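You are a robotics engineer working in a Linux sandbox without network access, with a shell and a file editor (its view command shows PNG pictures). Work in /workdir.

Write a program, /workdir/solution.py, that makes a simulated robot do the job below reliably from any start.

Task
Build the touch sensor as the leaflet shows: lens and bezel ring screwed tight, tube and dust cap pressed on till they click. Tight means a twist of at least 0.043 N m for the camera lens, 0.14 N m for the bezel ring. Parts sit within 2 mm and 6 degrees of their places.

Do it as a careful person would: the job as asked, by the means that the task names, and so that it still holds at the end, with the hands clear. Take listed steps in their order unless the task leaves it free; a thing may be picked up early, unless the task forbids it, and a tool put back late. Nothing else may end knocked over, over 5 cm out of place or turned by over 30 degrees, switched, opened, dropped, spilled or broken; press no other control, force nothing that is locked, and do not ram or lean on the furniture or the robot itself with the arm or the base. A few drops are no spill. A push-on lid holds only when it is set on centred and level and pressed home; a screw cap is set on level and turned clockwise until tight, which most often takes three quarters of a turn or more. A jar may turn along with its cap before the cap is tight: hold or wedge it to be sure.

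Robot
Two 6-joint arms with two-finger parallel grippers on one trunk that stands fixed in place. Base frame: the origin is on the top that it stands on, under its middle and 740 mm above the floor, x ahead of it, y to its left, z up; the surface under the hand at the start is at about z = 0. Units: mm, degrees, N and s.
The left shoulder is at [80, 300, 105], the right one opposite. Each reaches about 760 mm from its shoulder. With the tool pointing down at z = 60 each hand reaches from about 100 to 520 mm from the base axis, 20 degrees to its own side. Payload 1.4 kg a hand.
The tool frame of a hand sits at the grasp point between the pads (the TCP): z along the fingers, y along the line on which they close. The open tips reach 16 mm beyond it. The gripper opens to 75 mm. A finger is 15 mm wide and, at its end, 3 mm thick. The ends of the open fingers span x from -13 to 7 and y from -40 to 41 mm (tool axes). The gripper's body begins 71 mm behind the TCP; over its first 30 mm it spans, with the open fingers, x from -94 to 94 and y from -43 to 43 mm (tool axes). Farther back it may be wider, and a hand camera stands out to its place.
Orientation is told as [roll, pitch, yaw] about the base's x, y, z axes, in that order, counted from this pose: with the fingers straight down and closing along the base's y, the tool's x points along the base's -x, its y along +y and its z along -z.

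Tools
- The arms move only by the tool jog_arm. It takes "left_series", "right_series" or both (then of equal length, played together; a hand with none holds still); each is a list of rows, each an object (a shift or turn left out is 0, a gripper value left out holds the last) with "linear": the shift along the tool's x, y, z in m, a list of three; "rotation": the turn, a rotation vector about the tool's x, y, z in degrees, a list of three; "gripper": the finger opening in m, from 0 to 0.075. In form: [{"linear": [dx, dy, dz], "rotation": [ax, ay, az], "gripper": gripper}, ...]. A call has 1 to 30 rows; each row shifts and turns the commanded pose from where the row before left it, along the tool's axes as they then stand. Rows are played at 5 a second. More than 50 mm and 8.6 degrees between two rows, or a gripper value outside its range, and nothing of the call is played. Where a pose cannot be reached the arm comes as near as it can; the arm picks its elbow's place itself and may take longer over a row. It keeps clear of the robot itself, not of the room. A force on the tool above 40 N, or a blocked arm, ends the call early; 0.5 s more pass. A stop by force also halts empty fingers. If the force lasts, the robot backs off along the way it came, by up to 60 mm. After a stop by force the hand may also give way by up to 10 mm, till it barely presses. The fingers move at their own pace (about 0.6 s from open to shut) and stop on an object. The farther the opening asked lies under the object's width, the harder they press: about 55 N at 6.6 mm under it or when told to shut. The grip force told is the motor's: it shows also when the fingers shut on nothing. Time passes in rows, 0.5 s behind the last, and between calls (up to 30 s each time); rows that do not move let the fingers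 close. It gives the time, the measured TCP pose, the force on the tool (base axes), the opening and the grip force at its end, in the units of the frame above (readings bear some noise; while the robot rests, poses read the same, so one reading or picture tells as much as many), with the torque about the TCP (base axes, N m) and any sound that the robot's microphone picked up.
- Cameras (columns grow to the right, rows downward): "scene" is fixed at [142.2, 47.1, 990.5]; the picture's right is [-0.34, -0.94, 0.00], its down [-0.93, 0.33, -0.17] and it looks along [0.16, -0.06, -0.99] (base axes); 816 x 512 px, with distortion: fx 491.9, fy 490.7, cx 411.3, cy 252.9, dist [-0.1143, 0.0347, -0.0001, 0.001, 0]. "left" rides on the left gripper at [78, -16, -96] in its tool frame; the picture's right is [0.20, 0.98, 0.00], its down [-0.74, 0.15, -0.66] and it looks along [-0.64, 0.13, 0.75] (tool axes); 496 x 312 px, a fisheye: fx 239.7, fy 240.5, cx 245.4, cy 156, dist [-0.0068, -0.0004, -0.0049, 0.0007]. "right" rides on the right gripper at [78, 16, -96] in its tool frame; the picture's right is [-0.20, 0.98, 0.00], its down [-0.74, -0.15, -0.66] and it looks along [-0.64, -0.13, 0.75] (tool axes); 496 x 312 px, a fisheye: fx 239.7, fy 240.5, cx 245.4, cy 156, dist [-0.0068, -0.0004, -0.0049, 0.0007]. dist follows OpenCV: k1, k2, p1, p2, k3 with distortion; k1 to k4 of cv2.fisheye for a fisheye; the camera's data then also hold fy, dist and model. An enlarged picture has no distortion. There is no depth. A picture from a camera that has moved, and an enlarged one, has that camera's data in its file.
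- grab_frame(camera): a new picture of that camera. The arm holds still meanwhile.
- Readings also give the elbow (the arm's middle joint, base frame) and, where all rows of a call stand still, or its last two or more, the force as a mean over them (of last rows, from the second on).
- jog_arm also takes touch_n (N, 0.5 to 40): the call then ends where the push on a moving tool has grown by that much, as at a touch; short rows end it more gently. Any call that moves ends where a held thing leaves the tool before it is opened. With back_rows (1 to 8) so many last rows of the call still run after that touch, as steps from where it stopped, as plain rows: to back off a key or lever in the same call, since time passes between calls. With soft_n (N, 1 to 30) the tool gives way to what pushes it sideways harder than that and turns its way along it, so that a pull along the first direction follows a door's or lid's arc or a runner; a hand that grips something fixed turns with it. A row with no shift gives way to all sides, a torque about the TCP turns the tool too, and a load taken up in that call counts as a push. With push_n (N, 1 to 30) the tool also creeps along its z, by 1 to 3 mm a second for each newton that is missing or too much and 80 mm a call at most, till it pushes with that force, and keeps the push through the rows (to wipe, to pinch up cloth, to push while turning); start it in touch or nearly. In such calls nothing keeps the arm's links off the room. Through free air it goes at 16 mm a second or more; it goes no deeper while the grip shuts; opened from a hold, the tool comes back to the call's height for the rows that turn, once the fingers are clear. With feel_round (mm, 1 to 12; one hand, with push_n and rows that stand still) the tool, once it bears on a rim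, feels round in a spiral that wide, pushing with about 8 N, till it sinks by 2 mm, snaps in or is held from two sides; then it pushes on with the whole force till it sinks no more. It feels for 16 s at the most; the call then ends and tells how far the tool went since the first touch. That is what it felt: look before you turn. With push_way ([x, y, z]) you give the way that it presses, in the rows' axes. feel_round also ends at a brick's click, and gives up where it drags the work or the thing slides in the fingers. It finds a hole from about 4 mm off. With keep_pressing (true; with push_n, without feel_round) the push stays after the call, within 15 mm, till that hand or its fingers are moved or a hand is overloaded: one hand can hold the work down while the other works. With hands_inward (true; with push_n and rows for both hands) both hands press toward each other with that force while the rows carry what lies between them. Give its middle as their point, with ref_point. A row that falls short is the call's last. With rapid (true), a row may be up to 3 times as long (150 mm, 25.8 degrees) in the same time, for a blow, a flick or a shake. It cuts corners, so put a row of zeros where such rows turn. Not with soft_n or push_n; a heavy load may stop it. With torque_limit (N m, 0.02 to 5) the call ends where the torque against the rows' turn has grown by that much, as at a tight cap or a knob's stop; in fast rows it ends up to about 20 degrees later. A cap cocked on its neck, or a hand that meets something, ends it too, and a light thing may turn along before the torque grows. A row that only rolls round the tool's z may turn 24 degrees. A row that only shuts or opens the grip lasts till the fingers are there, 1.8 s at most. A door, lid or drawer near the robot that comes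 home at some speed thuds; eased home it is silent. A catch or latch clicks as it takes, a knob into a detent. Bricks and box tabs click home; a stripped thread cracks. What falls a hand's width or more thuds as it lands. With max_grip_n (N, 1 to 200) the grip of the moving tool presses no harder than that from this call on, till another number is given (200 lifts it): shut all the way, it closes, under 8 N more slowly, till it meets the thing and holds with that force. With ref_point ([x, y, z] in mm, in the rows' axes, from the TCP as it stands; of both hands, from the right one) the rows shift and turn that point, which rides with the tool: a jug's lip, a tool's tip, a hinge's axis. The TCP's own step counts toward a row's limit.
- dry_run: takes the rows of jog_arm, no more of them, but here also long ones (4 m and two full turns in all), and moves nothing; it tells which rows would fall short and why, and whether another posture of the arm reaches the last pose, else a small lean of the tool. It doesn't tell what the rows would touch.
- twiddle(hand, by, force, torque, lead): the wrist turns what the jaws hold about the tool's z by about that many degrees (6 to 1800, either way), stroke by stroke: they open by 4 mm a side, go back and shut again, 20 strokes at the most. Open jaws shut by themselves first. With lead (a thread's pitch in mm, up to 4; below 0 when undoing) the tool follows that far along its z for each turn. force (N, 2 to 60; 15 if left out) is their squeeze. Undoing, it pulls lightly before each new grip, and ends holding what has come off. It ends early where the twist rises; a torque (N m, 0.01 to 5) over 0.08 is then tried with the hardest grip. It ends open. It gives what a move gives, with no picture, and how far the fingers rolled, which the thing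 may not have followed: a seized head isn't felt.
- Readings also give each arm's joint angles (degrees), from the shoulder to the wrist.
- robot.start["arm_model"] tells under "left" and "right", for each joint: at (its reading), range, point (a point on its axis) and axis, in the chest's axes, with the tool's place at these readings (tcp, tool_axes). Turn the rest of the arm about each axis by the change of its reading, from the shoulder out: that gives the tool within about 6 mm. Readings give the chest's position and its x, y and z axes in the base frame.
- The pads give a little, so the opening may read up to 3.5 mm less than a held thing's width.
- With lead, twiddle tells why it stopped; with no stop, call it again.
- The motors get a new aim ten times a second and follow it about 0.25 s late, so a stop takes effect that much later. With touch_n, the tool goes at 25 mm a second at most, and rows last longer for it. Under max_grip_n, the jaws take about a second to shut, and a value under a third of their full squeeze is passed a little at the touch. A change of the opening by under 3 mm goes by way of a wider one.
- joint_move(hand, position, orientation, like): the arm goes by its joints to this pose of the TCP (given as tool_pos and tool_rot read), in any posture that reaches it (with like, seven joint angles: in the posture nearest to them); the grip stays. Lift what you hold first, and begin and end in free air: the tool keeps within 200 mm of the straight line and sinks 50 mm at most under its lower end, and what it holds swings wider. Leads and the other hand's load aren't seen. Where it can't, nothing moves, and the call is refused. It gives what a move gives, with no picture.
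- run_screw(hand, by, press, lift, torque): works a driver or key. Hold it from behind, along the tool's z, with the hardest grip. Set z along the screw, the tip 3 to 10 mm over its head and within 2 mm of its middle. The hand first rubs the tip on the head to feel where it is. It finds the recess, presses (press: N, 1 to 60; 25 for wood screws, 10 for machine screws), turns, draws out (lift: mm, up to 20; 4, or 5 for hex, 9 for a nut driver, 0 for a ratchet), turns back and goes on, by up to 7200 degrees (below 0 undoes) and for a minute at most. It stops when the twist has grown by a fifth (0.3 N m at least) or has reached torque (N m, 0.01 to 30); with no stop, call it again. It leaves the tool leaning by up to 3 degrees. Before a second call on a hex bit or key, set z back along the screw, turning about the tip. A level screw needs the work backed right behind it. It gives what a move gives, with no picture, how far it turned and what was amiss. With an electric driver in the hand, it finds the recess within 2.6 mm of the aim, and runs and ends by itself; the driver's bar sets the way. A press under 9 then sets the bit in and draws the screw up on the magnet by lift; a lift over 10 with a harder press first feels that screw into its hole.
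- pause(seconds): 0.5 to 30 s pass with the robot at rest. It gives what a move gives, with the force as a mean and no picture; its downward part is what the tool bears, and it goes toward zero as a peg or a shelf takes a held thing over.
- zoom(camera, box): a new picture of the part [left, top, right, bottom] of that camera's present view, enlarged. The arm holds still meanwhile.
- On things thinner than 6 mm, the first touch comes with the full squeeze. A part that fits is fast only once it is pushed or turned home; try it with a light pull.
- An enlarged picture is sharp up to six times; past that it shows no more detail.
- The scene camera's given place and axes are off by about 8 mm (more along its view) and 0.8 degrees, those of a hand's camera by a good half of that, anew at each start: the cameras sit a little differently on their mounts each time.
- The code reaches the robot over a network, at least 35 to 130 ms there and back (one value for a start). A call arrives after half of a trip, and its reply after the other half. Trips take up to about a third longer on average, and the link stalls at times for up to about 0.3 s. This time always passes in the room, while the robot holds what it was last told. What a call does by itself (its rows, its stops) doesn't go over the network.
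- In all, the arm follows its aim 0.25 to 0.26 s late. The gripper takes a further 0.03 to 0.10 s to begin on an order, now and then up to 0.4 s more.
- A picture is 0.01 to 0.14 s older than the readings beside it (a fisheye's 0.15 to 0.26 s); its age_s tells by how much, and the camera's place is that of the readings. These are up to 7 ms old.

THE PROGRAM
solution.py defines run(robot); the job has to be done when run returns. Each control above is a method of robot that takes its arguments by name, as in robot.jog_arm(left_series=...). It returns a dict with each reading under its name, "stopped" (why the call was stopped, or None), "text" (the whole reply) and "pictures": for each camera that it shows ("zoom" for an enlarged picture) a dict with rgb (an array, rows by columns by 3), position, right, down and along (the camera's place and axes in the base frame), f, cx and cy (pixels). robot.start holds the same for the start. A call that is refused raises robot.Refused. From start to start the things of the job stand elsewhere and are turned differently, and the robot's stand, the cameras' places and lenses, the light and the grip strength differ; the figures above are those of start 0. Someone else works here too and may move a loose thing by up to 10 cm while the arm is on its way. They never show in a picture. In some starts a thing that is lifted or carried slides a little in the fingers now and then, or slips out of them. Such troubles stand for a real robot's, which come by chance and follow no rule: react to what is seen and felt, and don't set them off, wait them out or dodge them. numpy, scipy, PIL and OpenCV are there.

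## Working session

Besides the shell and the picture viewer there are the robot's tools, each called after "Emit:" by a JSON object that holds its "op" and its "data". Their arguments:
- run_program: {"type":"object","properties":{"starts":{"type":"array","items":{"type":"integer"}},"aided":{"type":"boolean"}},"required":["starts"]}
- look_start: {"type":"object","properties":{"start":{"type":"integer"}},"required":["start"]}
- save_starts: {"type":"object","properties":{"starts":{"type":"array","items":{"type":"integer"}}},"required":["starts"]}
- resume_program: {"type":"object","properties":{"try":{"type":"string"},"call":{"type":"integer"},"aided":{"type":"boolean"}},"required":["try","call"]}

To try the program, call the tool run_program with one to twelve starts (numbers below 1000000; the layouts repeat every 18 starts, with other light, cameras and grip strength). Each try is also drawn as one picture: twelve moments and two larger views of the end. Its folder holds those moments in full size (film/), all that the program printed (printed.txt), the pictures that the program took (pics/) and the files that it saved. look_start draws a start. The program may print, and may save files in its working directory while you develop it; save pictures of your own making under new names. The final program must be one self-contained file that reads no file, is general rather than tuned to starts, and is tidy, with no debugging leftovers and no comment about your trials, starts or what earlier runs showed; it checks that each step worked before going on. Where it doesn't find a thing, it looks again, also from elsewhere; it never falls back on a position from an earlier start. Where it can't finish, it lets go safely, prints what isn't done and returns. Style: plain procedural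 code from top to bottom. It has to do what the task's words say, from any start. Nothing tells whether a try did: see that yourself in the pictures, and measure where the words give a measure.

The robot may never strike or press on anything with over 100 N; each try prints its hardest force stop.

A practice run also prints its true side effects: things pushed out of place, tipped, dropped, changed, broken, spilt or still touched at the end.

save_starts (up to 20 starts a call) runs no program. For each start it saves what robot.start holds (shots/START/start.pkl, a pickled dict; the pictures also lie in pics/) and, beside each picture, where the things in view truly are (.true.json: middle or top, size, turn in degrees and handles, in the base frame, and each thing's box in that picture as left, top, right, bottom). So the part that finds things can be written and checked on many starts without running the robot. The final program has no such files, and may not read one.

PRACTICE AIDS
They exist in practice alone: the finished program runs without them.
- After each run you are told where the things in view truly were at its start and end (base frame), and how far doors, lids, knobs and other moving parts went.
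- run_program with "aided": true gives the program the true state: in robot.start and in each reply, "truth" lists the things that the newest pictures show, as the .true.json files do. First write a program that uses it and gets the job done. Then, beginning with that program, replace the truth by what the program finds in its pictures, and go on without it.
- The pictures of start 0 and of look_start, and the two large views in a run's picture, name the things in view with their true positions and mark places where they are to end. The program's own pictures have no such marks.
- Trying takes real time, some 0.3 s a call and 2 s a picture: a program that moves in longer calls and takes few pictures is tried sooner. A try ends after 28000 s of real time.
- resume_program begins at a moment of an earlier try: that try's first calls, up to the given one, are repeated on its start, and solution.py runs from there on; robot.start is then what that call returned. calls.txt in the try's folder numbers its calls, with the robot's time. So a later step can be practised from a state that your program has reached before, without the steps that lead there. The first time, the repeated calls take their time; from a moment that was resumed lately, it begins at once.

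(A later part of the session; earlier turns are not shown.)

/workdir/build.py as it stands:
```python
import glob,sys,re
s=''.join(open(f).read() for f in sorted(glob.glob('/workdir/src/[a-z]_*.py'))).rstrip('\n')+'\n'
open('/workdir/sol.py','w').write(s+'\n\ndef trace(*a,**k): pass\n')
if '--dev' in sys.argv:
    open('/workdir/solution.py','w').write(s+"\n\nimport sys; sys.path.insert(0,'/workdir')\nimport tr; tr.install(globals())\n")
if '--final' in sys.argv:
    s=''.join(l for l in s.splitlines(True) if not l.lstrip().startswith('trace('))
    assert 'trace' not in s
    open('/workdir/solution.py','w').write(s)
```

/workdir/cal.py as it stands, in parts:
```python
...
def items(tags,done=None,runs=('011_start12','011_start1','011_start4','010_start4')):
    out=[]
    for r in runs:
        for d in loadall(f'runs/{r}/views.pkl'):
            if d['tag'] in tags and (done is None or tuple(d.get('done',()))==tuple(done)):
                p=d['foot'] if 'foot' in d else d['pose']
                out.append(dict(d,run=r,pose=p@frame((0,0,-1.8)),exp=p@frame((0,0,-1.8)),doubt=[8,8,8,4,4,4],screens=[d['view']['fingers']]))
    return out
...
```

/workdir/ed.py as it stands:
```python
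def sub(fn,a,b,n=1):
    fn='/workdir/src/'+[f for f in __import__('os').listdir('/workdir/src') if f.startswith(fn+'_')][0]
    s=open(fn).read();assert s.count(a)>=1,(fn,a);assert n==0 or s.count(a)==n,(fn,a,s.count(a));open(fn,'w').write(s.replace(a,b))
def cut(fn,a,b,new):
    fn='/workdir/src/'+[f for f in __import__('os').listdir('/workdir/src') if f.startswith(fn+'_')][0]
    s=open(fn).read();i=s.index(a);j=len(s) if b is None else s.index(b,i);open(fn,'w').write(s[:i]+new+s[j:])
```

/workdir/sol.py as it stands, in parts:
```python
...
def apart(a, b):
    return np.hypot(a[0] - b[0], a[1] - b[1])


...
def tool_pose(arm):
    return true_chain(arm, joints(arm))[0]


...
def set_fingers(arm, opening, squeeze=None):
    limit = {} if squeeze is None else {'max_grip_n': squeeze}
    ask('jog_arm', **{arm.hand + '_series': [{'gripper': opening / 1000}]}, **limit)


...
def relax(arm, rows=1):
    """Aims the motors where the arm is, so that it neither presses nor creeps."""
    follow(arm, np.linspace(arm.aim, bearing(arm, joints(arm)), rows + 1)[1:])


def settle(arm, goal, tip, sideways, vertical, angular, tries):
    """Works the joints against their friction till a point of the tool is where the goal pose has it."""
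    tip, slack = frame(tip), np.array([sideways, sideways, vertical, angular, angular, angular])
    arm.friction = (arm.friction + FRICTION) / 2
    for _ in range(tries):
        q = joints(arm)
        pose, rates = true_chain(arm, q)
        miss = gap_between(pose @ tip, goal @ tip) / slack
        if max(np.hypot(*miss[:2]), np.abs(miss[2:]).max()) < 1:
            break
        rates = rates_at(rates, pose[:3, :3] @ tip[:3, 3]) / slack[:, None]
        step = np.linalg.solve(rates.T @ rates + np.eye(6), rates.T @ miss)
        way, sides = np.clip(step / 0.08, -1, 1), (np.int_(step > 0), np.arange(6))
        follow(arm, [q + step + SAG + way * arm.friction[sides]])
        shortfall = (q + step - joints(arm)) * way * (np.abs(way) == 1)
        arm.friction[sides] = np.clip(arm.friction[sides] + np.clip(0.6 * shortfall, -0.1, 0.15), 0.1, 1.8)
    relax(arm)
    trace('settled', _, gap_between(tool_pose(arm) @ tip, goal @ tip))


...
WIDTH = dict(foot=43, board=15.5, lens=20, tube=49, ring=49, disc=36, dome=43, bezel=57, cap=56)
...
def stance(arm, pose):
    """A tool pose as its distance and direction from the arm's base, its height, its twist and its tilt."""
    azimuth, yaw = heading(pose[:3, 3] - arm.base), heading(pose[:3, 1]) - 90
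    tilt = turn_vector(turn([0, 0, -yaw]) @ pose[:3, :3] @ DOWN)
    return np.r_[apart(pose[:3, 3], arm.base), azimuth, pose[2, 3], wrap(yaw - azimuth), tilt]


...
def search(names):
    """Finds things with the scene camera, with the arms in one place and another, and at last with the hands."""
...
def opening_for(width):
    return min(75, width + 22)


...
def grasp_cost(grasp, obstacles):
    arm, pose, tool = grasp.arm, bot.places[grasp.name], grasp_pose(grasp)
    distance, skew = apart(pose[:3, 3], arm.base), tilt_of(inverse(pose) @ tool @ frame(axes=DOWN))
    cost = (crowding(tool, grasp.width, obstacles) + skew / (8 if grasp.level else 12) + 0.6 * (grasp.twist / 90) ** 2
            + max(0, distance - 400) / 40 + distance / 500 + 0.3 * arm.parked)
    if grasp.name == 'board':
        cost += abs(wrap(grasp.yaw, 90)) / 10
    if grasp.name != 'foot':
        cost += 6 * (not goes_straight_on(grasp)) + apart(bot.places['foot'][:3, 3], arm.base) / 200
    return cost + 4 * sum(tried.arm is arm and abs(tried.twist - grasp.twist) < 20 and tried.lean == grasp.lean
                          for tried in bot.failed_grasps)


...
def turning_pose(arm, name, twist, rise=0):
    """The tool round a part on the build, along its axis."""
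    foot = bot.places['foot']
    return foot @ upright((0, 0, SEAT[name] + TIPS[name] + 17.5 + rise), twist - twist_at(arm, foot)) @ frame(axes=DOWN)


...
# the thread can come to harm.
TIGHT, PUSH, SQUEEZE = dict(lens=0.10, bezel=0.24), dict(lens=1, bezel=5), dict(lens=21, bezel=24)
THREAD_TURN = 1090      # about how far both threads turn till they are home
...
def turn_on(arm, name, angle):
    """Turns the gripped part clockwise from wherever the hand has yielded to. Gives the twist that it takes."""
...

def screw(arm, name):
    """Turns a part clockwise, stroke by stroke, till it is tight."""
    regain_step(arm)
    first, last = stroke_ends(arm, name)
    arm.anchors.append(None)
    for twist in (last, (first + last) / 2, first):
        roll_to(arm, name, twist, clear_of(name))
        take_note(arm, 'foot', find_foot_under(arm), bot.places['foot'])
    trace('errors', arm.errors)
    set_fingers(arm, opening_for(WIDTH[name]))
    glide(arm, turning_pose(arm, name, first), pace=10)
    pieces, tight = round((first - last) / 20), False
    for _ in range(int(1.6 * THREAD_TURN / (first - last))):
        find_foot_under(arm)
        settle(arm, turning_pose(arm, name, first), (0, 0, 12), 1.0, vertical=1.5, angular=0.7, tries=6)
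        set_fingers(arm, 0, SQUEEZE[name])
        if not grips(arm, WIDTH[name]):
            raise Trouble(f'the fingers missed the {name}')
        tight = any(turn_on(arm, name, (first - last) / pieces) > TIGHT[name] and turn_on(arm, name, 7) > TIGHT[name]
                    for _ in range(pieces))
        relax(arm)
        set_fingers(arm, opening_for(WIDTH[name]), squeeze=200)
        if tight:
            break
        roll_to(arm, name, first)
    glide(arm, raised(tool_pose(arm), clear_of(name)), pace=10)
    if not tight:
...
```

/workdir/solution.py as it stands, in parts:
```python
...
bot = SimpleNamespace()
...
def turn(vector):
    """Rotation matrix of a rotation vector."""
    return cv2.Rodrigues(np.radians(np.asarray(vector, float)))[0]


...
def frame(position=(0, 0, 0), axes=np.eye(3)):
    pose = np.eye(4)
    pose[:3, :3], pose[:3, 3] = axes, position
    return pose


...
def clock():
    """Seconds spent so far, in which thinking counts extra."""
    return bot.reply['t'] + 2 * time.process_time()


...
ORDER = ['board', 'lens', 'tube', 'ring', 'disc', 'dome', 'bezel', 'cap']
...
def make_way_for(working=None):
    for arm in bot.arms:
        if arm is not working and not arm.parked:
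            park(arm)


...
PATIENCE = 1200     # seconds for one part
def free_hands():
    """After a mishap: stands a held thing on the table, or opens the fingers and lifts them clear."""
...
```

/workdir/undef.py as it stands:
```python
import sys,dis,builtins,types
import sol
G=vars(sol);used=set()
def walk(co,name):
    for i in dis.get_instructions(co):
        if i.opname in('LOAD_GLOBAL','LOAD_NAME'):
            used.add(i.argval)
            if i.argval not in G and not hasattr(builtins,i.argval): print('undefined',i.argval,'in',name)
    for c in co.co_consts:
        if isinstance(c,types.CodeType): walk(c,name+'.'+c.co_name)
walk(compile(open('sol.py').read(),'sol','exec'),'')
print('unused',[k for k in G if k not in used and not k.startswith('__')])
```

```bash
cd /workdir && cat > t26.py <<'E'
import glob,re,numpy as np
np.set_printoptions(precision=2,suppress=True,linewidth=200)
for f in sorted(glob.glob('runs/02[03]_start*/out.txt')):
    part=None;R={}
    for l in open(f):
        w=l.split()
        if len(w)>2 and w[1]=='=====': part=w[2]
        if len(w)>2 and w[1]=='turn':
            g=np.array(re.search(r'\[(.*?)\]',l).group(1).split(),float)
            R.setdefault(part,[]).append((float(w[3]),np.hypot(*g[:2])))
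    print(f[5:16],*[f"{p}: n{len(r)} stray p90 {np.percentile(np.array(r)[:-3,1],90):.1f} max {np.array(r)[:-3,1].max():.1f} Tmax {np.array(r)[:-4,0].max():.2f} last {np.array(r)[-4:,0]}" for p,r in R.items() if len(r)>5])
E
python t26.py
```

```text
020_start1/ lens: n57 stray p90 3.7 max 4.4 Tmax 0.07 last [0.   0.06 0.23 0.21] bezel: n57 stray p90 1.7 max 2.3 Tmax 0.11 last [0.06 0.1  0.27 0.32]
020_start10 lens: n57 stray p90 3.0 max 3.6 Tmax 0.06 last [0.   0.08 0.12 0.2 ]
020_start12 lens: n57 stray p90 2.2 max 2.5 Tmax 0.07 last [0.03 0.04 0.11 0.21] bezel: n57 stray p90 2.2 max 2.4 Tmax 0.09 last [0.06 0.19 0.27 0.44]
020_start15 lens: n57 stray p90 2.8 max 3.1 Tmax 0.07 last [0.04 0.05 0.13 0.15] bezel: n57 stray p90 1.2 max 1.6 Tmax 0.10 last [0.03 0.1  0.25 0.26]
020_start16
020_start17
020_start3/ lens: n57 stray p90 2.0 max 2.3 Tmax 0.07 last [0.05 0.08 0.12 0.16] bezel: n57 stray p90 1.7 max 1.9 Tmax 0.10 last [0.06 0.16 0.26 0.48]
020_start4/ lens: n57 stray p90 3.7 max 4.1 Tmax 0.07 last [0.01 0.1  0.13 0.12] bezel: n57 stray p90 2.3 max 2.6 Tmax 0.11 last [0.04 0.22 0.52 0.46]
020_start6/ lens: n57 stray p90 1.8 max 2.1 Tmax 0.09 last [0.01 0.07 0.14 0.15] bezel: n56 stray p90 2.2 max 2.5 Tmax 0.08 last [0.07 0.12 0.28 0.44]
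020_start7/ lens: n57 stray p90 2.9 max 3.1 Tmax 0.06 last [0.06 0.07 0.17 0.24] bezel: n58 stray p90 2.4 max 2.6 Tmax 0.08 last [0.11 0.23 0.47 0.44]
020_start8/ lens: n57 stray p90 2.4 max 2.8 Tmax 0.06 last [0.04 0.1  0.19 0.12] bezel: n57 stray p90 1.9 max 2.3 Tmax 0.08 last [0.08 0.17 0.26 0.3 ]
020_start9/ lens: n57 stray p90 3.3 max 3.7 Tmax 0.08 last [0.02 0.04 0.2  0.17] bezel: n58 stray p90 1.8 max 2.3 Tmax 0.10 last [0.17 0.15 0.48 0.56]
023_start16 lens: n57 stray p90 2.5 max 2.9 Tmax 0.08 last [0.03 0.09 0.24 0.23] bezel: n57 stray p90 2.2 max 2.6 Tmax 0.11 last [0.05 0.12 0.28 0.55]
023_start17 lens: n56 stray p90 3.4 max 5.8 Tmax 0.07 last [ 0.   -0.01  0.11  0.11] bezel: n57 stray p90 1.8 max 2.4 Tmax 0.09 last [0.04 0.09 0.28 0.28]
023_start34 lens: n57 stray p90 3.7 max 4.1 Tmax 0.08 last [0.01 0.09 0.24 0.15] bezel: n57 stray p90 3.0 max 3.5 Tmax 0.09 last [0.07 0.04 0.25 0.26]
023_start35 lens: n57 stray p90 3.0 max 4.0 Tmax 0.08 last [0.05 0.08 0.15 0.24] bezel: n57 stray p90 2.2 max 3.0 Tmax 0.09 last [0.06 0.2  0.4  0.5 ]
023_start58 lens: n57 stray p90 1.5 max 1.9 Tmax 0.08 last [0.08 0.09 0.23 0.21] bezel: n56 stray p90 2.2 max 2.6 Tmax 0.09 last [0.06 0.07 0.28 0.3 ]
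023_start59 lens: n57 stray p90 2.9 max 3.2 Tmax 0.07 last [0.02 0.09 0.21 0.14] bezel: n58 stray p90 2.0 max 2.5 Tmax 0.10 last [0.07 0.16 0.26 0.53]
023_start60 lens: n57 stray p90 2.2 max 2.8 Tmax 0.07 last [0.01 0.08 0.14 0.21] bezel: n57 stray p90 1.6 max 1.9 Tmax 0.10 last [0.08 0.23 0.45 0.37]
023_start61 lens: n57 stray p90 3.2 max 3.7 Tmax 0.09 last [0.02 0.1  0.15 0.22] bezel: n61 stray p90 2.7 max 9.5 Tmax 0.24 last [0.06 0.1  0.47 0.43]
023_start62 lens: n57 stray p90 2.0 max 2.4 Tmax 0.06 last [0.03 0.1  0.23 0.18] bezel: n57 stray p90 1.9 max 2.2 Tmax 0.09 last [0.05 0.17 0.48 0.33]
023_start63 lens: n59 stray p90 3.2 max 3.6 Tmax 0.09 last [0.12 0.1  0.16 0.15] bezel: n57 stray p90 2.6 max 2.8 Tmax 0.09 last [0.05 0.21 0.42 0.54]
023_start70 lens: n58 stray p90 3.1 max 3.3 Tmax 0.07 last [0.11 0.06 0.23 0.13] bezel: n58 stray p90 3.2 max 3.4 Tmax 0.09 last [0.08 0.22 0.53 0.5 ]
023_start71 lens: n58 stray p90 3.3 max 3.5 Tmax 0.07 last [0.06 0.1  0.27 0.28] bezel: n56 stray p90 1.7 max 2.8 Tmax 0.09 last [0.03 0.14 0.25 0.45]
```

```bash
cd /workdir && cat > e25.py <<'E'
from ed import *
sub('h','+ max(0, distance - 400) / 40 +','+ (max(0, distance - 400) / 50) ** 2 +')
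sub('i','dict(lens=0.10, bezel=0.24)','dict(lens=0.10, bezel=0.21)')
sub('i','''def screw(arm, name):''','''def stroke(arm, name, angle):
    """Turns the gripped part by up to this angle, and no farther once the pads slide. Tells whether it got tight."""
    pieces = round(angle / 20)
    for _ in range(pieces):
        if turn_on(arm, name, angle / pieces) > TIGHT[name] and turn_on(arm, name, 8) > TIGHT[name]:
            return True
        here = tool_pose(arm)
        if apart(here[:3, 3], turning_pose(arm, name, stance(arm, here)[3])[:3, 3]) > 6:
            break
    return False


def screw(arm, name):''')
sub('i','''    pieces, tight = round((first - last) / 20), False
''','''    tight = False
''')
cut('i','''        tight = any(turn_on''','''        relax(arm)
        set_fingers(arm, opening_for(WIDTH[name]), squeeze=200)''','''        tight = stroke(arm, name, first - last)
''')
E
python e25.py && cat src/c* src/e*
```

```text
# ---------------------------------------------------------------- fitting a shape's edges to pictures

RAY_STEPS = np.r_[np.arange(0.7, 10, 0.7), np.arange(10, 100, 2.0)].astype(np.float32)


def edge_field(rgb, blur):
    """Products of the picture's slopes, from which the strength of an edge in any direction follows."""
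    tone = rgb.astype(np.float32)
    tone = cv2.GaussianBlur(3 * tone - 2 * tone.mean(2, keepdims=True), (0, 0), blur)
    level = cv2.blur(cv2.dilate(rgb.mean(2, dtype=np.float32), np.ones((int(4 * blur + 5),) * 2)), (3, 3)) + 12
    gx, gy = (cv2.Sobel(tone, cv2.CV_32F, a, 1 - a) * (blur / 6 / level[..., None]) for a in (1, 0))
    return np.dstack([(gx * gx).mean(2), (2 * gx * gy).mean(2), (gy * gy).mean(2)])


def make_view(picture, pose):
    return SimpleNamespace(rgb=picture['rgb'], pose=pose, f=picture['f'],
                           centre=np.array([picture['cx'], picture['cy']]), screens=[],
                           sharp=edge_field(picture['rgb'], 1.0), soft=edge_field(picture['rgb'], 3.0))


def project(view, points):
    local = (points - view.pose[:3, 3]) @ view.pose[:3, :3]
    return view.f * local[..., :2] / np.maximum(local[..., 2:], 1) + view.centre


def in_picture(view, pixels):
    height, width = view.rgb.shape[:2]
    return (pixels.min(-1) > 3) & (pixels[..., 0] < width - 4) & (pixels[..., 1] < height - 4)


def sample(image, pixels):
    flat = pixels.reshape(-1, 2).astype(np.float32)
    grid = np.pad(flat, ((0, 1024 - len(flat) % 1024), (0, 0))).reshape(-1, 1024, 2)
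    values = cv2.remap(image, grid, None, cv2.INTER_LINEAR).reshape((-1,) + image.shape[2:])
    return values[:len(flat)].reshape(pixels.shape[:-1] + image.shape[2:])


def edge_strength(field, pixels, normals):
    g, nx, ny = sample(field, pixels), normals[..., 0], normals[..., 1]
    return np.sqrt(np.maximum(0, g[..., 0] * nx ** 2 + g[..., 1] * (nx * ny) + g[..., 2] * ny ** 2))


def saturate(strength):
    return strength / (strength + 0.03)


def pixels_and_normals(view, points, tangents):
    pixels = project(view, points)
    run = project(view, points + 0.05 * tangents) - pixels
    run /= np.linalg.norm(run, axis=-1, keepdims=True) + 1e-12
    return pixels, np.stack([run[..., 1], -run[..., 0]], -1)


def outline(shape, eye, spacing):
    """Points and tangents on a shape's edges, in its own frame.

    rings: (radius, z, x); lines: two ends; walls: (radius, z0, z1, x), the two sides of a cylinder seen from eye.
    """
    points, tangents = [], []
    for radius, z, x in shape.get('rings', ()):
        angle = np.linspace(0, 2 * np.pi, max(12, int(2 * np.pi * radius / spacing)), endpoint=False)
        points.append(np.c_[x + radius * np.cos(angle), radius * np.sin(angle), z + 0 * angle])
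        tangents.append(np.c_[-np.sin(angle), np.cos(angle), 0 * angle])
    lines = list(shape.get('lines', ()))
    for radius, z0, z1, x in shape.get('walls', ()):
        spread = np.degrees(np.arccos(min(1, radius / (apart(eye, (x, 0)) + 1e-9))))
        for side in (spread, -spread):
            foot = radius * along(heading(eye - (x, 0, 0)) + side)
            lines.append((foot + (x, 0, z0), foot + (x, 0, z1)))
    for a, b in np.array(lines, float):
        length = np.linalg.norm(b - a)
        count = max(2, int(length / spacing))
        points.append(a + (np.arange(count)[:, None] + 0.5) / count * (b - a))
        tangents.append(np.tile((b - a) / length, (count, 1)))
    return np.vstack(points), np.vstack(tangents)


def inside(shape, points, margin):
    """Which points lie in a shape's solids.

    tubes: (inner, outer, z0, z1, x); boxes: (half x, half y, z0, z1); fingers: their opening.
    """
    x, y, z = points[..., 0], points[..., 1], points[..., 2]
    hit, radial = np.zeros(x.shape, bool), np.hypot(x, y)
    for inner, outer, z0, z1, x0 in shape.get('tubes', ()):
        r = np.hypot(x - x0, y) if x0 else radial
        hit |= (r > (inner - margin if inner else -1)) & (r < outer + margin) & (z > z0 - margin) & (z < z1 + margin)
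    for half_x, half_y, z0, z1 in shape.get('boxes', ()):
        hit |= (np.abs(x) < half_x + margin) & (np.abs(y) < half_y + margin) & (z > z0 - margin) & (z < z1 + margin)
    if 'fingers' in shape:
        out, back = np.abs(y) - shape['fingers'] / 2, 16 - z
        hit |= ((out > -margin) & (out < np.maximum(3 + 0.2 * back, 0.45 * back - 5) + margin) & (back > -margin)
                & (x < 5.3 + margin) & (x > -5.5 - 0.92 * back - margin))
        hit |= (x < 5.3) & (z < -45 - 0.6 * np.maximum(x + 50, 0))
    return hit


def visible_edges(view, shape, pose, screens=(), spacing=1.2):
    """The part of the outline that neither the shape itself nor one of the screens (shape, pose) hides."""
    eye = carry(inverse(pose), view.pose[:3, 3])
    points, tangents = outline(shape, eye, spacing)
    for other, place, margin in [(shape, pose, -0.2)] + [(*screen, 1.0) for screen in screens]:
        into = inverse(place) @ pose
        starts = carry(into, points).astype(np.float32)
        rays = (carry(into, eye) - starts).astype(np.float32)
        rays /= np.linalg.norm(rays, axis=1, keepdims=True)
        steps = RAY_STEPS if margin < 0 else RAY_STEPS[3:]
        free = ~inside(other, starts[:, None] + steps[:, None] * rays[:, None], margin).any(1)
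        points, tangents = points[free], tangents[free]
    return points, tangents


def match_edges(view, points, tangents, reach):
    """For each point the nearby edge: its offset along the normal, its weight, and the normal."""
    pixels, normals = pixels_and_normals(view, points, tangents)
    offsets = np.arange(-reach - 1, reach + 1.5)
    profile = edge_strength(view.sharp, pixels[:, None] + offsets[:, None] * normals[:, None], normals[:, None])
    middle = profile[:, 1:-1]
    peaks = (middle >= profile[:, :-2]) & (middle > profile[:, 2:])
    merit = peaks * np.sqrt(middle) * np.exp(-(offsets[1:-1] / reach) ** 2)
    rows, best = np.arange(len(pixels)), merit.argmax(1) + 1
    before, peak, after = profile[rows, best - 1], profile[rows, best], profile[rows, best + 1]
    found = (merit.max(1) > 0) & in_picture(view, pixels)
    offset = offsets[best] + 0.5 * (before - after) / np.minimum(before - 2 * peak + after, -1e-9)
    return np.where(found, offset, 0), found * saturate(peak) ** 2, normals


def pixel_rates(view, points, normals, origin):
    """How far each point moves along its normal with a step of the pose."""
    local = (points - view.pose[:3, 3]) @ view.pose[:3, :3]
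    depth = local[:, 2:]
    shift = view.f / depth * np.c_[normals, -(normals * local[:, :2]).sum(1, keepdims=True) / depth]
    shift = shift @ view.pose[:3, :3].T
    return np.c_[shift, np.radians(np.cross(points - origin, shift))]


def refine(views, shape, pose, expected, doubt, screens=(), reaches=(10, 8, 6, 4, 3, 3, 2, 2)):
    """Pulls a shape's pose onto the edges in the views. doubt: how far it may lie from the expected pose."""
    stiffness = 1 / np.array(doubt, float) ** 2
    for index, reach in enumerate(reaches):
        if index % 5 == 0:
            edges = [visible_edges(view, shape, pose, screens) for view in views]
        rates, offsets, weights = [], [], []
        for view, (points, tangents) in zip(views, edges):
            points = carry(pose, points)
            offset, weight, normals = match_edges(view, points, tangents @ pose[:3, :3].T, reach)
            rates.append(pixel_rates(view, points, normals, pose[:3, 3]))
            offsets.append(offset)
            weights.append(weight)
        rates, offsets, weights = np.vstack(rates), np.concatenate(offsets), np.concatenate(weights)
        pull, step = stiffness * gap_between(pose, expected), np.zeros(6)
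        for _ in range(4):
            trust = weights / (reach * (1 + ((offsets - rates @ step) / (0.25 * reach)) ** 2)) ** 2
            step = np.linalg.solve(rates.T @ (rates * trust[:, None]) + np.diag(stiffness),
                                   rates.T @ (trust * offsets) + pull)
        pose = nudged(pose, step)
    shown = sum(in_picture(view, project(view, carry(pose, points))).sum() for view, (points, _) in zip(views, edges))
    agreement = (np.sqrt(weights) / (1 + (offsets - rates @ step) ** 2)).sum() / max(shown, 30)
    return pose, agreement


def rough_places(view, shape, pose, span, depth, screens=()):
    """Likely places of a shape within span across the line of sight and depth along it, each after its merit."""
    points, tangents = visible_edges(view, shape, pose, screens)
    stride = len(points) // 250 + 1
    points, tangents = carry(pose, points[::stride]), tangents[::stride] @ pose[:3, :3].T
    if not len(points):
        return []
    normals = pixels_and_normals(view, points, tangents)[1]
    sight = points.mean(0) - view.pose[:3, 3]
    distance = np.linalg.norm(sight)
    pitch = max(4 * distance / view.f, span / 22)
    across = np.arange(-int(span / pitch), int(span / pitch) + 1) * pitch
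    slides = np.stack(np.meshgrid(across, across), -1)
    places = []
    for further in np.linspace(-depth, depth, 2 * int(np.ceil(depth / (0.035 * distance))) + 1):
        shift = sight / distance * further
        pixels = project(view, points + shift)
        scale = view.f / (distance + further)
        merit = saturate(edge_strength(view.soft, pixels + slides[:, :, None] * scale, normals)).mean(-1)
        tops = np.argwhere((merit == cv2.dilate(merit, np.ones((3, 3)))) & (merit > 0.8 * merit.max()))
        places += [(merit[i, j], frame(shift + view.pose[:3, :2] @ slides[i, j]) @ pose) for i, j in tops]
    return places


def best_few(candidates, count):
    return sorted(candidates, key=lambda candidate: -candidate[0])[:count]


def fit(views, shape, guesses, span, depth, swing, screens=(), count=3):
    """Finds a shape near one of some guessed poses. Gives the pose and how well its edges agree (0 to 1)."""
    doubt = [max(span, depth)] * 3 + [swing, swing, swing + 2]
    starts = [(merit, start, guess) for guess in guesses
              for merit, start in rough_places(views[0], shape, guess, span, depth, screens)]
    found = [refine(views, shape, start, guess, doubt, screens) for _, start, guess in best_few(starts, count)]
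    return max(found, key=lambda pair: pair[1], default=(guesses[0], 0.0))


# ---------------------------------------------------------------- spotting things in a wide picture

CELL = 2.0
TABLE = np.stack(np.meshgrid(np.arange(-220, 620, CELL), np.arange(-680, 680, CELL), indexing='ij'), -1)
# Seen from above: the height of a thing's face, its rim's radius, its colour and the band of radii that shows it.
FACES = dict(foot=(12, None, 'grey', 30, 39), board=(4, None, 'green', 7, 16), lens=(16, 10, 'stark', 0, 10),
             tube=(48, 23.5, 'dim', 0, 20), ring=(13, 24.5, 'white', 17, 23), disc=(13, 18, 'pale', 0, 15),
             dome=(14, None, 'red', 0, 12), bezel=(30, None, 'blue', 19, 27), cap=(21, 28, 'yellow', 0, 25))
# The colours of the things that show others when they have fallen over.
FLANKS = dict(board=['green', 'dark'], lens=['dark'], tube=['dim', 'stark', 'grey'], dome=['red', 'dark'])


def wide_pixels(picture, pose, points):
    """Where points appear in a picture that is not enlarged."""
    local = (points - pose[:3, 3]) @ pose[:3, :3]
    aside = np.linalg.norm(local[..., :2], axis=-1, keepdims=True) + 1e-9
    angle, (k1, k2) = np.arctan2(aside, local[..., 2:]), picture['dist'][:2]
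    spread = angle if picture['model'] == 'fisheye' else np.tan(np.minimum(angle, 1.2))
    spread = spread * (1 + k1 * spread ** 2 + k2 * spread ** 4)
    return local[..., :2] / aside * spread * (picture['f'], picture['fy']) + (picture['cx'], picture['cy'])


def table_pixels(picture, pose, height):
    points = np.dstack([TABLE, np.full(TABLE.shape[:2], height)])
    return wide_pixels(picture, pose, points).astype(np.float32)


def from_above(image, pixels):
    return cv2.remap(image, pixels, None, cv2.INTER_LINEAR, borderMode=cv2.BORDER_REPLICATE)


def within(image, pixels):
    return (pixels.min(-1) > 0) & (pixels[..., 0] < image.shape[1] - 1) & (pixels[..., 1] < image.shape[0] - 1)


def rising(value, low, high):
    return np.clip((value - low) / (high - low), 0, 1)


def tints(rgb):
    """Lightness, warmth and greenness, as logarithms."""
    red, green, blue = np.moveaxis(np.log(rgb.astype(np.float32) + 10), -1, 0)
    return np.stack([(red + green + blue) / 3, red - blue, green - (red + blue) / 2], -1)


def colour_shares(picture, pose):
    """How far each pixel has each of the colours, taking the mat as the measure of the light."""
    tint, pixels = tints(cv2.GaussianBlur(picture['rgb'], (0, 0), 0.7)), table_pixels(picture, pose, 0)
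    near = np.linalg.norm(TABLE - pose[:2, 3], axis=-1) < 2 * pose[2, 3]
    seen = within(tint, pixels) & near
    table = from_above(tint, pixels)[seen] if seen.any() else tint.reshape(-1, 3)
    mat = np.median(table[np.abs(table[:, 1] - np.percentile(table[:, 1], 12)) < 0.06], axis=0)
    light, warm, green = np.moveaxis(tint - mat, -1, 0)
    plain = rising(np.abs(green), 0.2, 0.12) * rising(warm, 0.65, 0.5)
    is_mat = rising(np.abs(warm), 0.14, 0.08) * rising(np.abs(green), 0.1, 0.06) * rising(light, -0.9, -0.7)
    weight = cv2.blur(is_mat, (51, 51))
    light = light - cv2.blur(is_mat * light, (51, 51)) / (weight + 0.02)
    return dict(mat=is_mat * rising(np.abs(light), 0.45, 0.25),
                grey=plain * rising(warm, 0.08, 0.16) * rising(light, 0.4, 0.25),
                white=plain * rising(light, 0.15, 0.35), stark=plain * rising(np.abs(light), 0.05, 0.3),
                dark=plain * rising(light, -0.6, -1), dim=plain * rising(light, 0.05, -0.1) * rising(warm, -0.3, -0.2),
                pale=plain * rising(warm, 0.02, 0.09) * rising(light, -0.03, 0.06),
                green=rising(green, 0.05, 0.17) * rising(warm, 0.9, 0.6),
                yellow=rising(green, 0.1, 0.25) * rising(warm, 0.6, 0.9),
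                red=rising(green, -0.22, -0.32) * rising(warm, 0.6, 0.9), blue=rising(warm, -0.15, -0.35))


def colours_of(picture, pose):
    if 'colours' not in picture:
        picture['colours'] = colour_shares(picture, pose)
    return picture['colours']


def band_mean(image, inner, outer, weight=lambda angle: 1):
    steps = np.arange(-int(outer / CELL) - 1, int(outer / CELL) + 2) * CELL
    x, y = np.meshgrid(steps, steps)
    band = rising(np.hypot(x, y) - inner, -CELL, 0) * rising(outer - np.hypot(x, y), -CELL, 0)
    return cv2.filter2D(image, -1, band * weight(np.arctan2(y, x)) / band.sum())


def rim_share(rgb, radius):
    """How far a circle round each cell runs along edges."""
    field = edge_field(rgb, 0.8)
    field *= 1 / (field[..., :1] + field[..., 2:] + 0.03 ** 2)
    across = (lambda a: np.cos(2 * a), lambda a: np.sin(2 * a))
    return np.maximum(0, band_mean(field[..., 0] - field[..., 2], radius - 0.5, radius + 0.5, across[0])
                      + band_mean(field[..., 1].copy(), radius - 0.5, radius + 0.5, across[1]))


def best_cells(merit, name, count):
    """The best few places on the table that lie well apart, each after its merit."""
    places = []
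    for _ in range(count):
        cell = np.unravel_index(merit.argmax(), merit.shape)
        places.append((merit[cell], upright((*TABLE[cell], 0))))
        merit[np.linalg.norm(TABLE - TABLE[cell], axis=-1) < RADIUS[name] + 10] = 0
    return places


def standing_out(shown, ground, pixels, name, inner, outer):
    """How far a band round each cell has a thing's looks, and the ring beyond its rim those of the ground."""
    merit = band_mean(from_above(shown, pixels), inner, outer) * within(shown, pixels)
    return merit * (0.15 + band_mean(from_above(ground, pixels), RADIUS[name] + 6, RADIUS[name] + 16) ** 2)


def likely_places(picture, pose, name, count):
    """The best few places for an upright thing, by its colour, its rim and the mat round it."""
    height, rim, colour, inner, outer = FACES[name]
    colours, pixels = colours_of(picture, pose), table_pixels(picture, pose, height)
    merit = standing_out(colours[colour], colours['mat'], pixels, name, inner, outer)
    if rim:
        merit *= 0.2 + rim_share(from_above(picture['rgb'], pixels), rim)
    return best_cells(merit, name, count)


def newness(picture, earlier):
    """How far each pixel shows something that an earlier picture from the same camera does not."""
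    change = np.subtract(*(tints(cv2.GaussianBlur(each['rgb'], (0, 0), 1.0)) for each in (picture, earlier)))
    return rising(np.linalg.norm((change - np.median(change, axis=(0, 1))) * (0.6, 1, 1.5), axis=-1), 0.06, 0.16)


def fallen_places(picture, pose, name, fell_at, earlier=None):
    """The best few places for a thing that may lie any way up: near where it fell, or new since an earlier picture."""
    colours, pixels = colours_of(picture, pose), table_pixels(picture, pose, HEIGHT[name] / 2)
    shown = np.max([colours[colour] for colour in FLANKS.get(name, [FACES[name][2]])], axis=0)
    ground, roll, known = np.maximum(colours['mat'], 0.8 * colours['grey']), 200, set(bot.places) - {name, 'foot'}
    if earlier:
        new = newness(picture, earlier) * (1 - 0.8 * colours['mat'])
        shown, ground, roll, known = new * (0.35 + 0.65 * shown), 1 - new, 400, set(bot.places) - {name}
    merit = standing_out(shown, ground, pixels, name, 0, 0.8 * RADIUS[name])
    merit /= 1 + (np.linalg.norm(TABLE - fell_at[:2], axis=-1) / roll) ** 2
    merit *= 0.15 + 0.85 * cv2.resize(cv2.blur(bot.mat * 1.0, (5, 5)), merit.shape[::-1])
    for other in known:
        merit[np.linalg.norm(TABLE - bot.places[other][:2, 3], axis=-1) < RADIUS[other] + 4] = 0
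    return best_cells(merit, name, 4)
```

```bash
cd /workdir && python build.py --final && python undef.py; awk 'length>120{print FILENAME": "FNR": "length}' solution.py; wc solution.py; python -m pyflakes solution.py 2>&1 | head; python -c "import solution" && tail -30 solution.py
```

```text
solution.py: 945: 121
solution.py: 979: 122
solution.py: 1429: 194
solution.py: 1860: 254
 1997 12174 94124 solution.py
python3.13: No module named pyflakes
        find_mount(arm)
    search(['foot'] + ORDER)


def run(robot):
    bot.robot, bot.reply, bot.sounds = robot, robot.start, ''
    bot.arms = [new_arm(hand, robot.start) for hand in HANDS]
    bot.places, bot.scene_places, bot.seats, bot.done = {}, {}, {}, []
    bot.mat, bot.first_scene = np.zeros(PLAN.shape[:2], bool), None
    bot.fallen, bot.lost_at, bot.deadline = None, np.zeros(3), clock() + PATIENCE
    try:
        get_ready()
    except (Trouble, robot.Refused) as trouble:
        print(trouble)
    for name in ORDER:
        if not keep_trying(name):
            break
        bot.done.append(name)
    bot.deadline = clock() + PATIENCE / 4
    try:
        free_hands()
        make_way_for()
    except (Trouble, robot.Refused) as trouble:
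        print(trouble)
    left = ORDER[len(bot.done):]
    print('Not done: ' + ', '.join(left) if left else 'The touch sensor is built.')


import sys; sys.path.insert(0,'/workdir')
import tr; tr.install(globals())Traceback (most recent call last):
  File "/workdir/build.py", line 8, in <module>
    assert 'trace' not in s
           ^^^^^^^^^^^^^^^^
AssertionError
```

```bash
cd /workdir && grep -n trace src/* | grep -v "^[^:]*:[0-9]*: *trace(" ; awk 'length>120 && !/^ *trace\(/{print FILENAME": "FNR": "$0}' src/*
```

```text
src/a_base.py:30:    sine, cosine = np.linalg.norm(skew), (np.trace(matrix) - 1) / 2
src/f_look.py: 131:     poses = [pose @ frame(middle, turn(angle * (np.array(steps) - 1))) @ frame(-middle) for steps in np.ndindex(3, 3, 3)]
```

```bash
cd /workdir && cat > e26.py <<'E'
from ed import *
sub('f','''    poses = [pose @ frame(middle, turn(angle * (np.array(steps) - 1))) @ frame(-middle) for steps in np.ndindex(3, 3, 3)]
''','''    turns = [turn(angle * (np.array(steps) - 1)) for steps in np.ndindex(3, 3, 3)]
    poses = [pose @ frame(middle, axes) @ frame(-middle) for axes in turns]
''')
cut('j','''    bot.deadline = clock() + PATIENCE / 4''','''    left = ORDER''','''    wind_up()
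''')
sub('j','''def run(robot):''','''def wind_up():
    """Leaves nothing in the hands, and takes them out of the way."""
    for _ in range(3):
        bot.deadline = clock() + PATIENCE / 6
        try:
            free_hands()
            make_way_for()
            return
        except (Trouble, bot.robot.Refused) as trouble:
            print(trouble)


def run(robot):''')
E
python e26.py && sed -i "s/assert 'trace' not in s/assert 'trace' not in s.replace('np.trace','')/" build.py && python build.py --final && python undef.py; awk 'length>120{print FILENAME": "FNR": "length}' solution.py; wc solution.py; python -c "import solution" && tail -12 solution.py; cp solution.py old/final_024.py; cp -r src old/src_024
```

```text
unused ['run']
 1991 12073 92730 solution.py
    bot.fallen, bot.lost_at, bot.deadline = None, np.zeros(3), clock() + PATIENCE
    try:
        get_ready()
    except (Trouble, robot.Refused) as trouble:
        print(trouble)
    for name in ORDER:
        if not keep_trying(name):
            break
        bot.done.append(name)
    wind_up()
    left = ORDER[len(bot.done):]
    print('Not done: ' + ', '.join(left) if left else 'The touch sensor is built.')
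```

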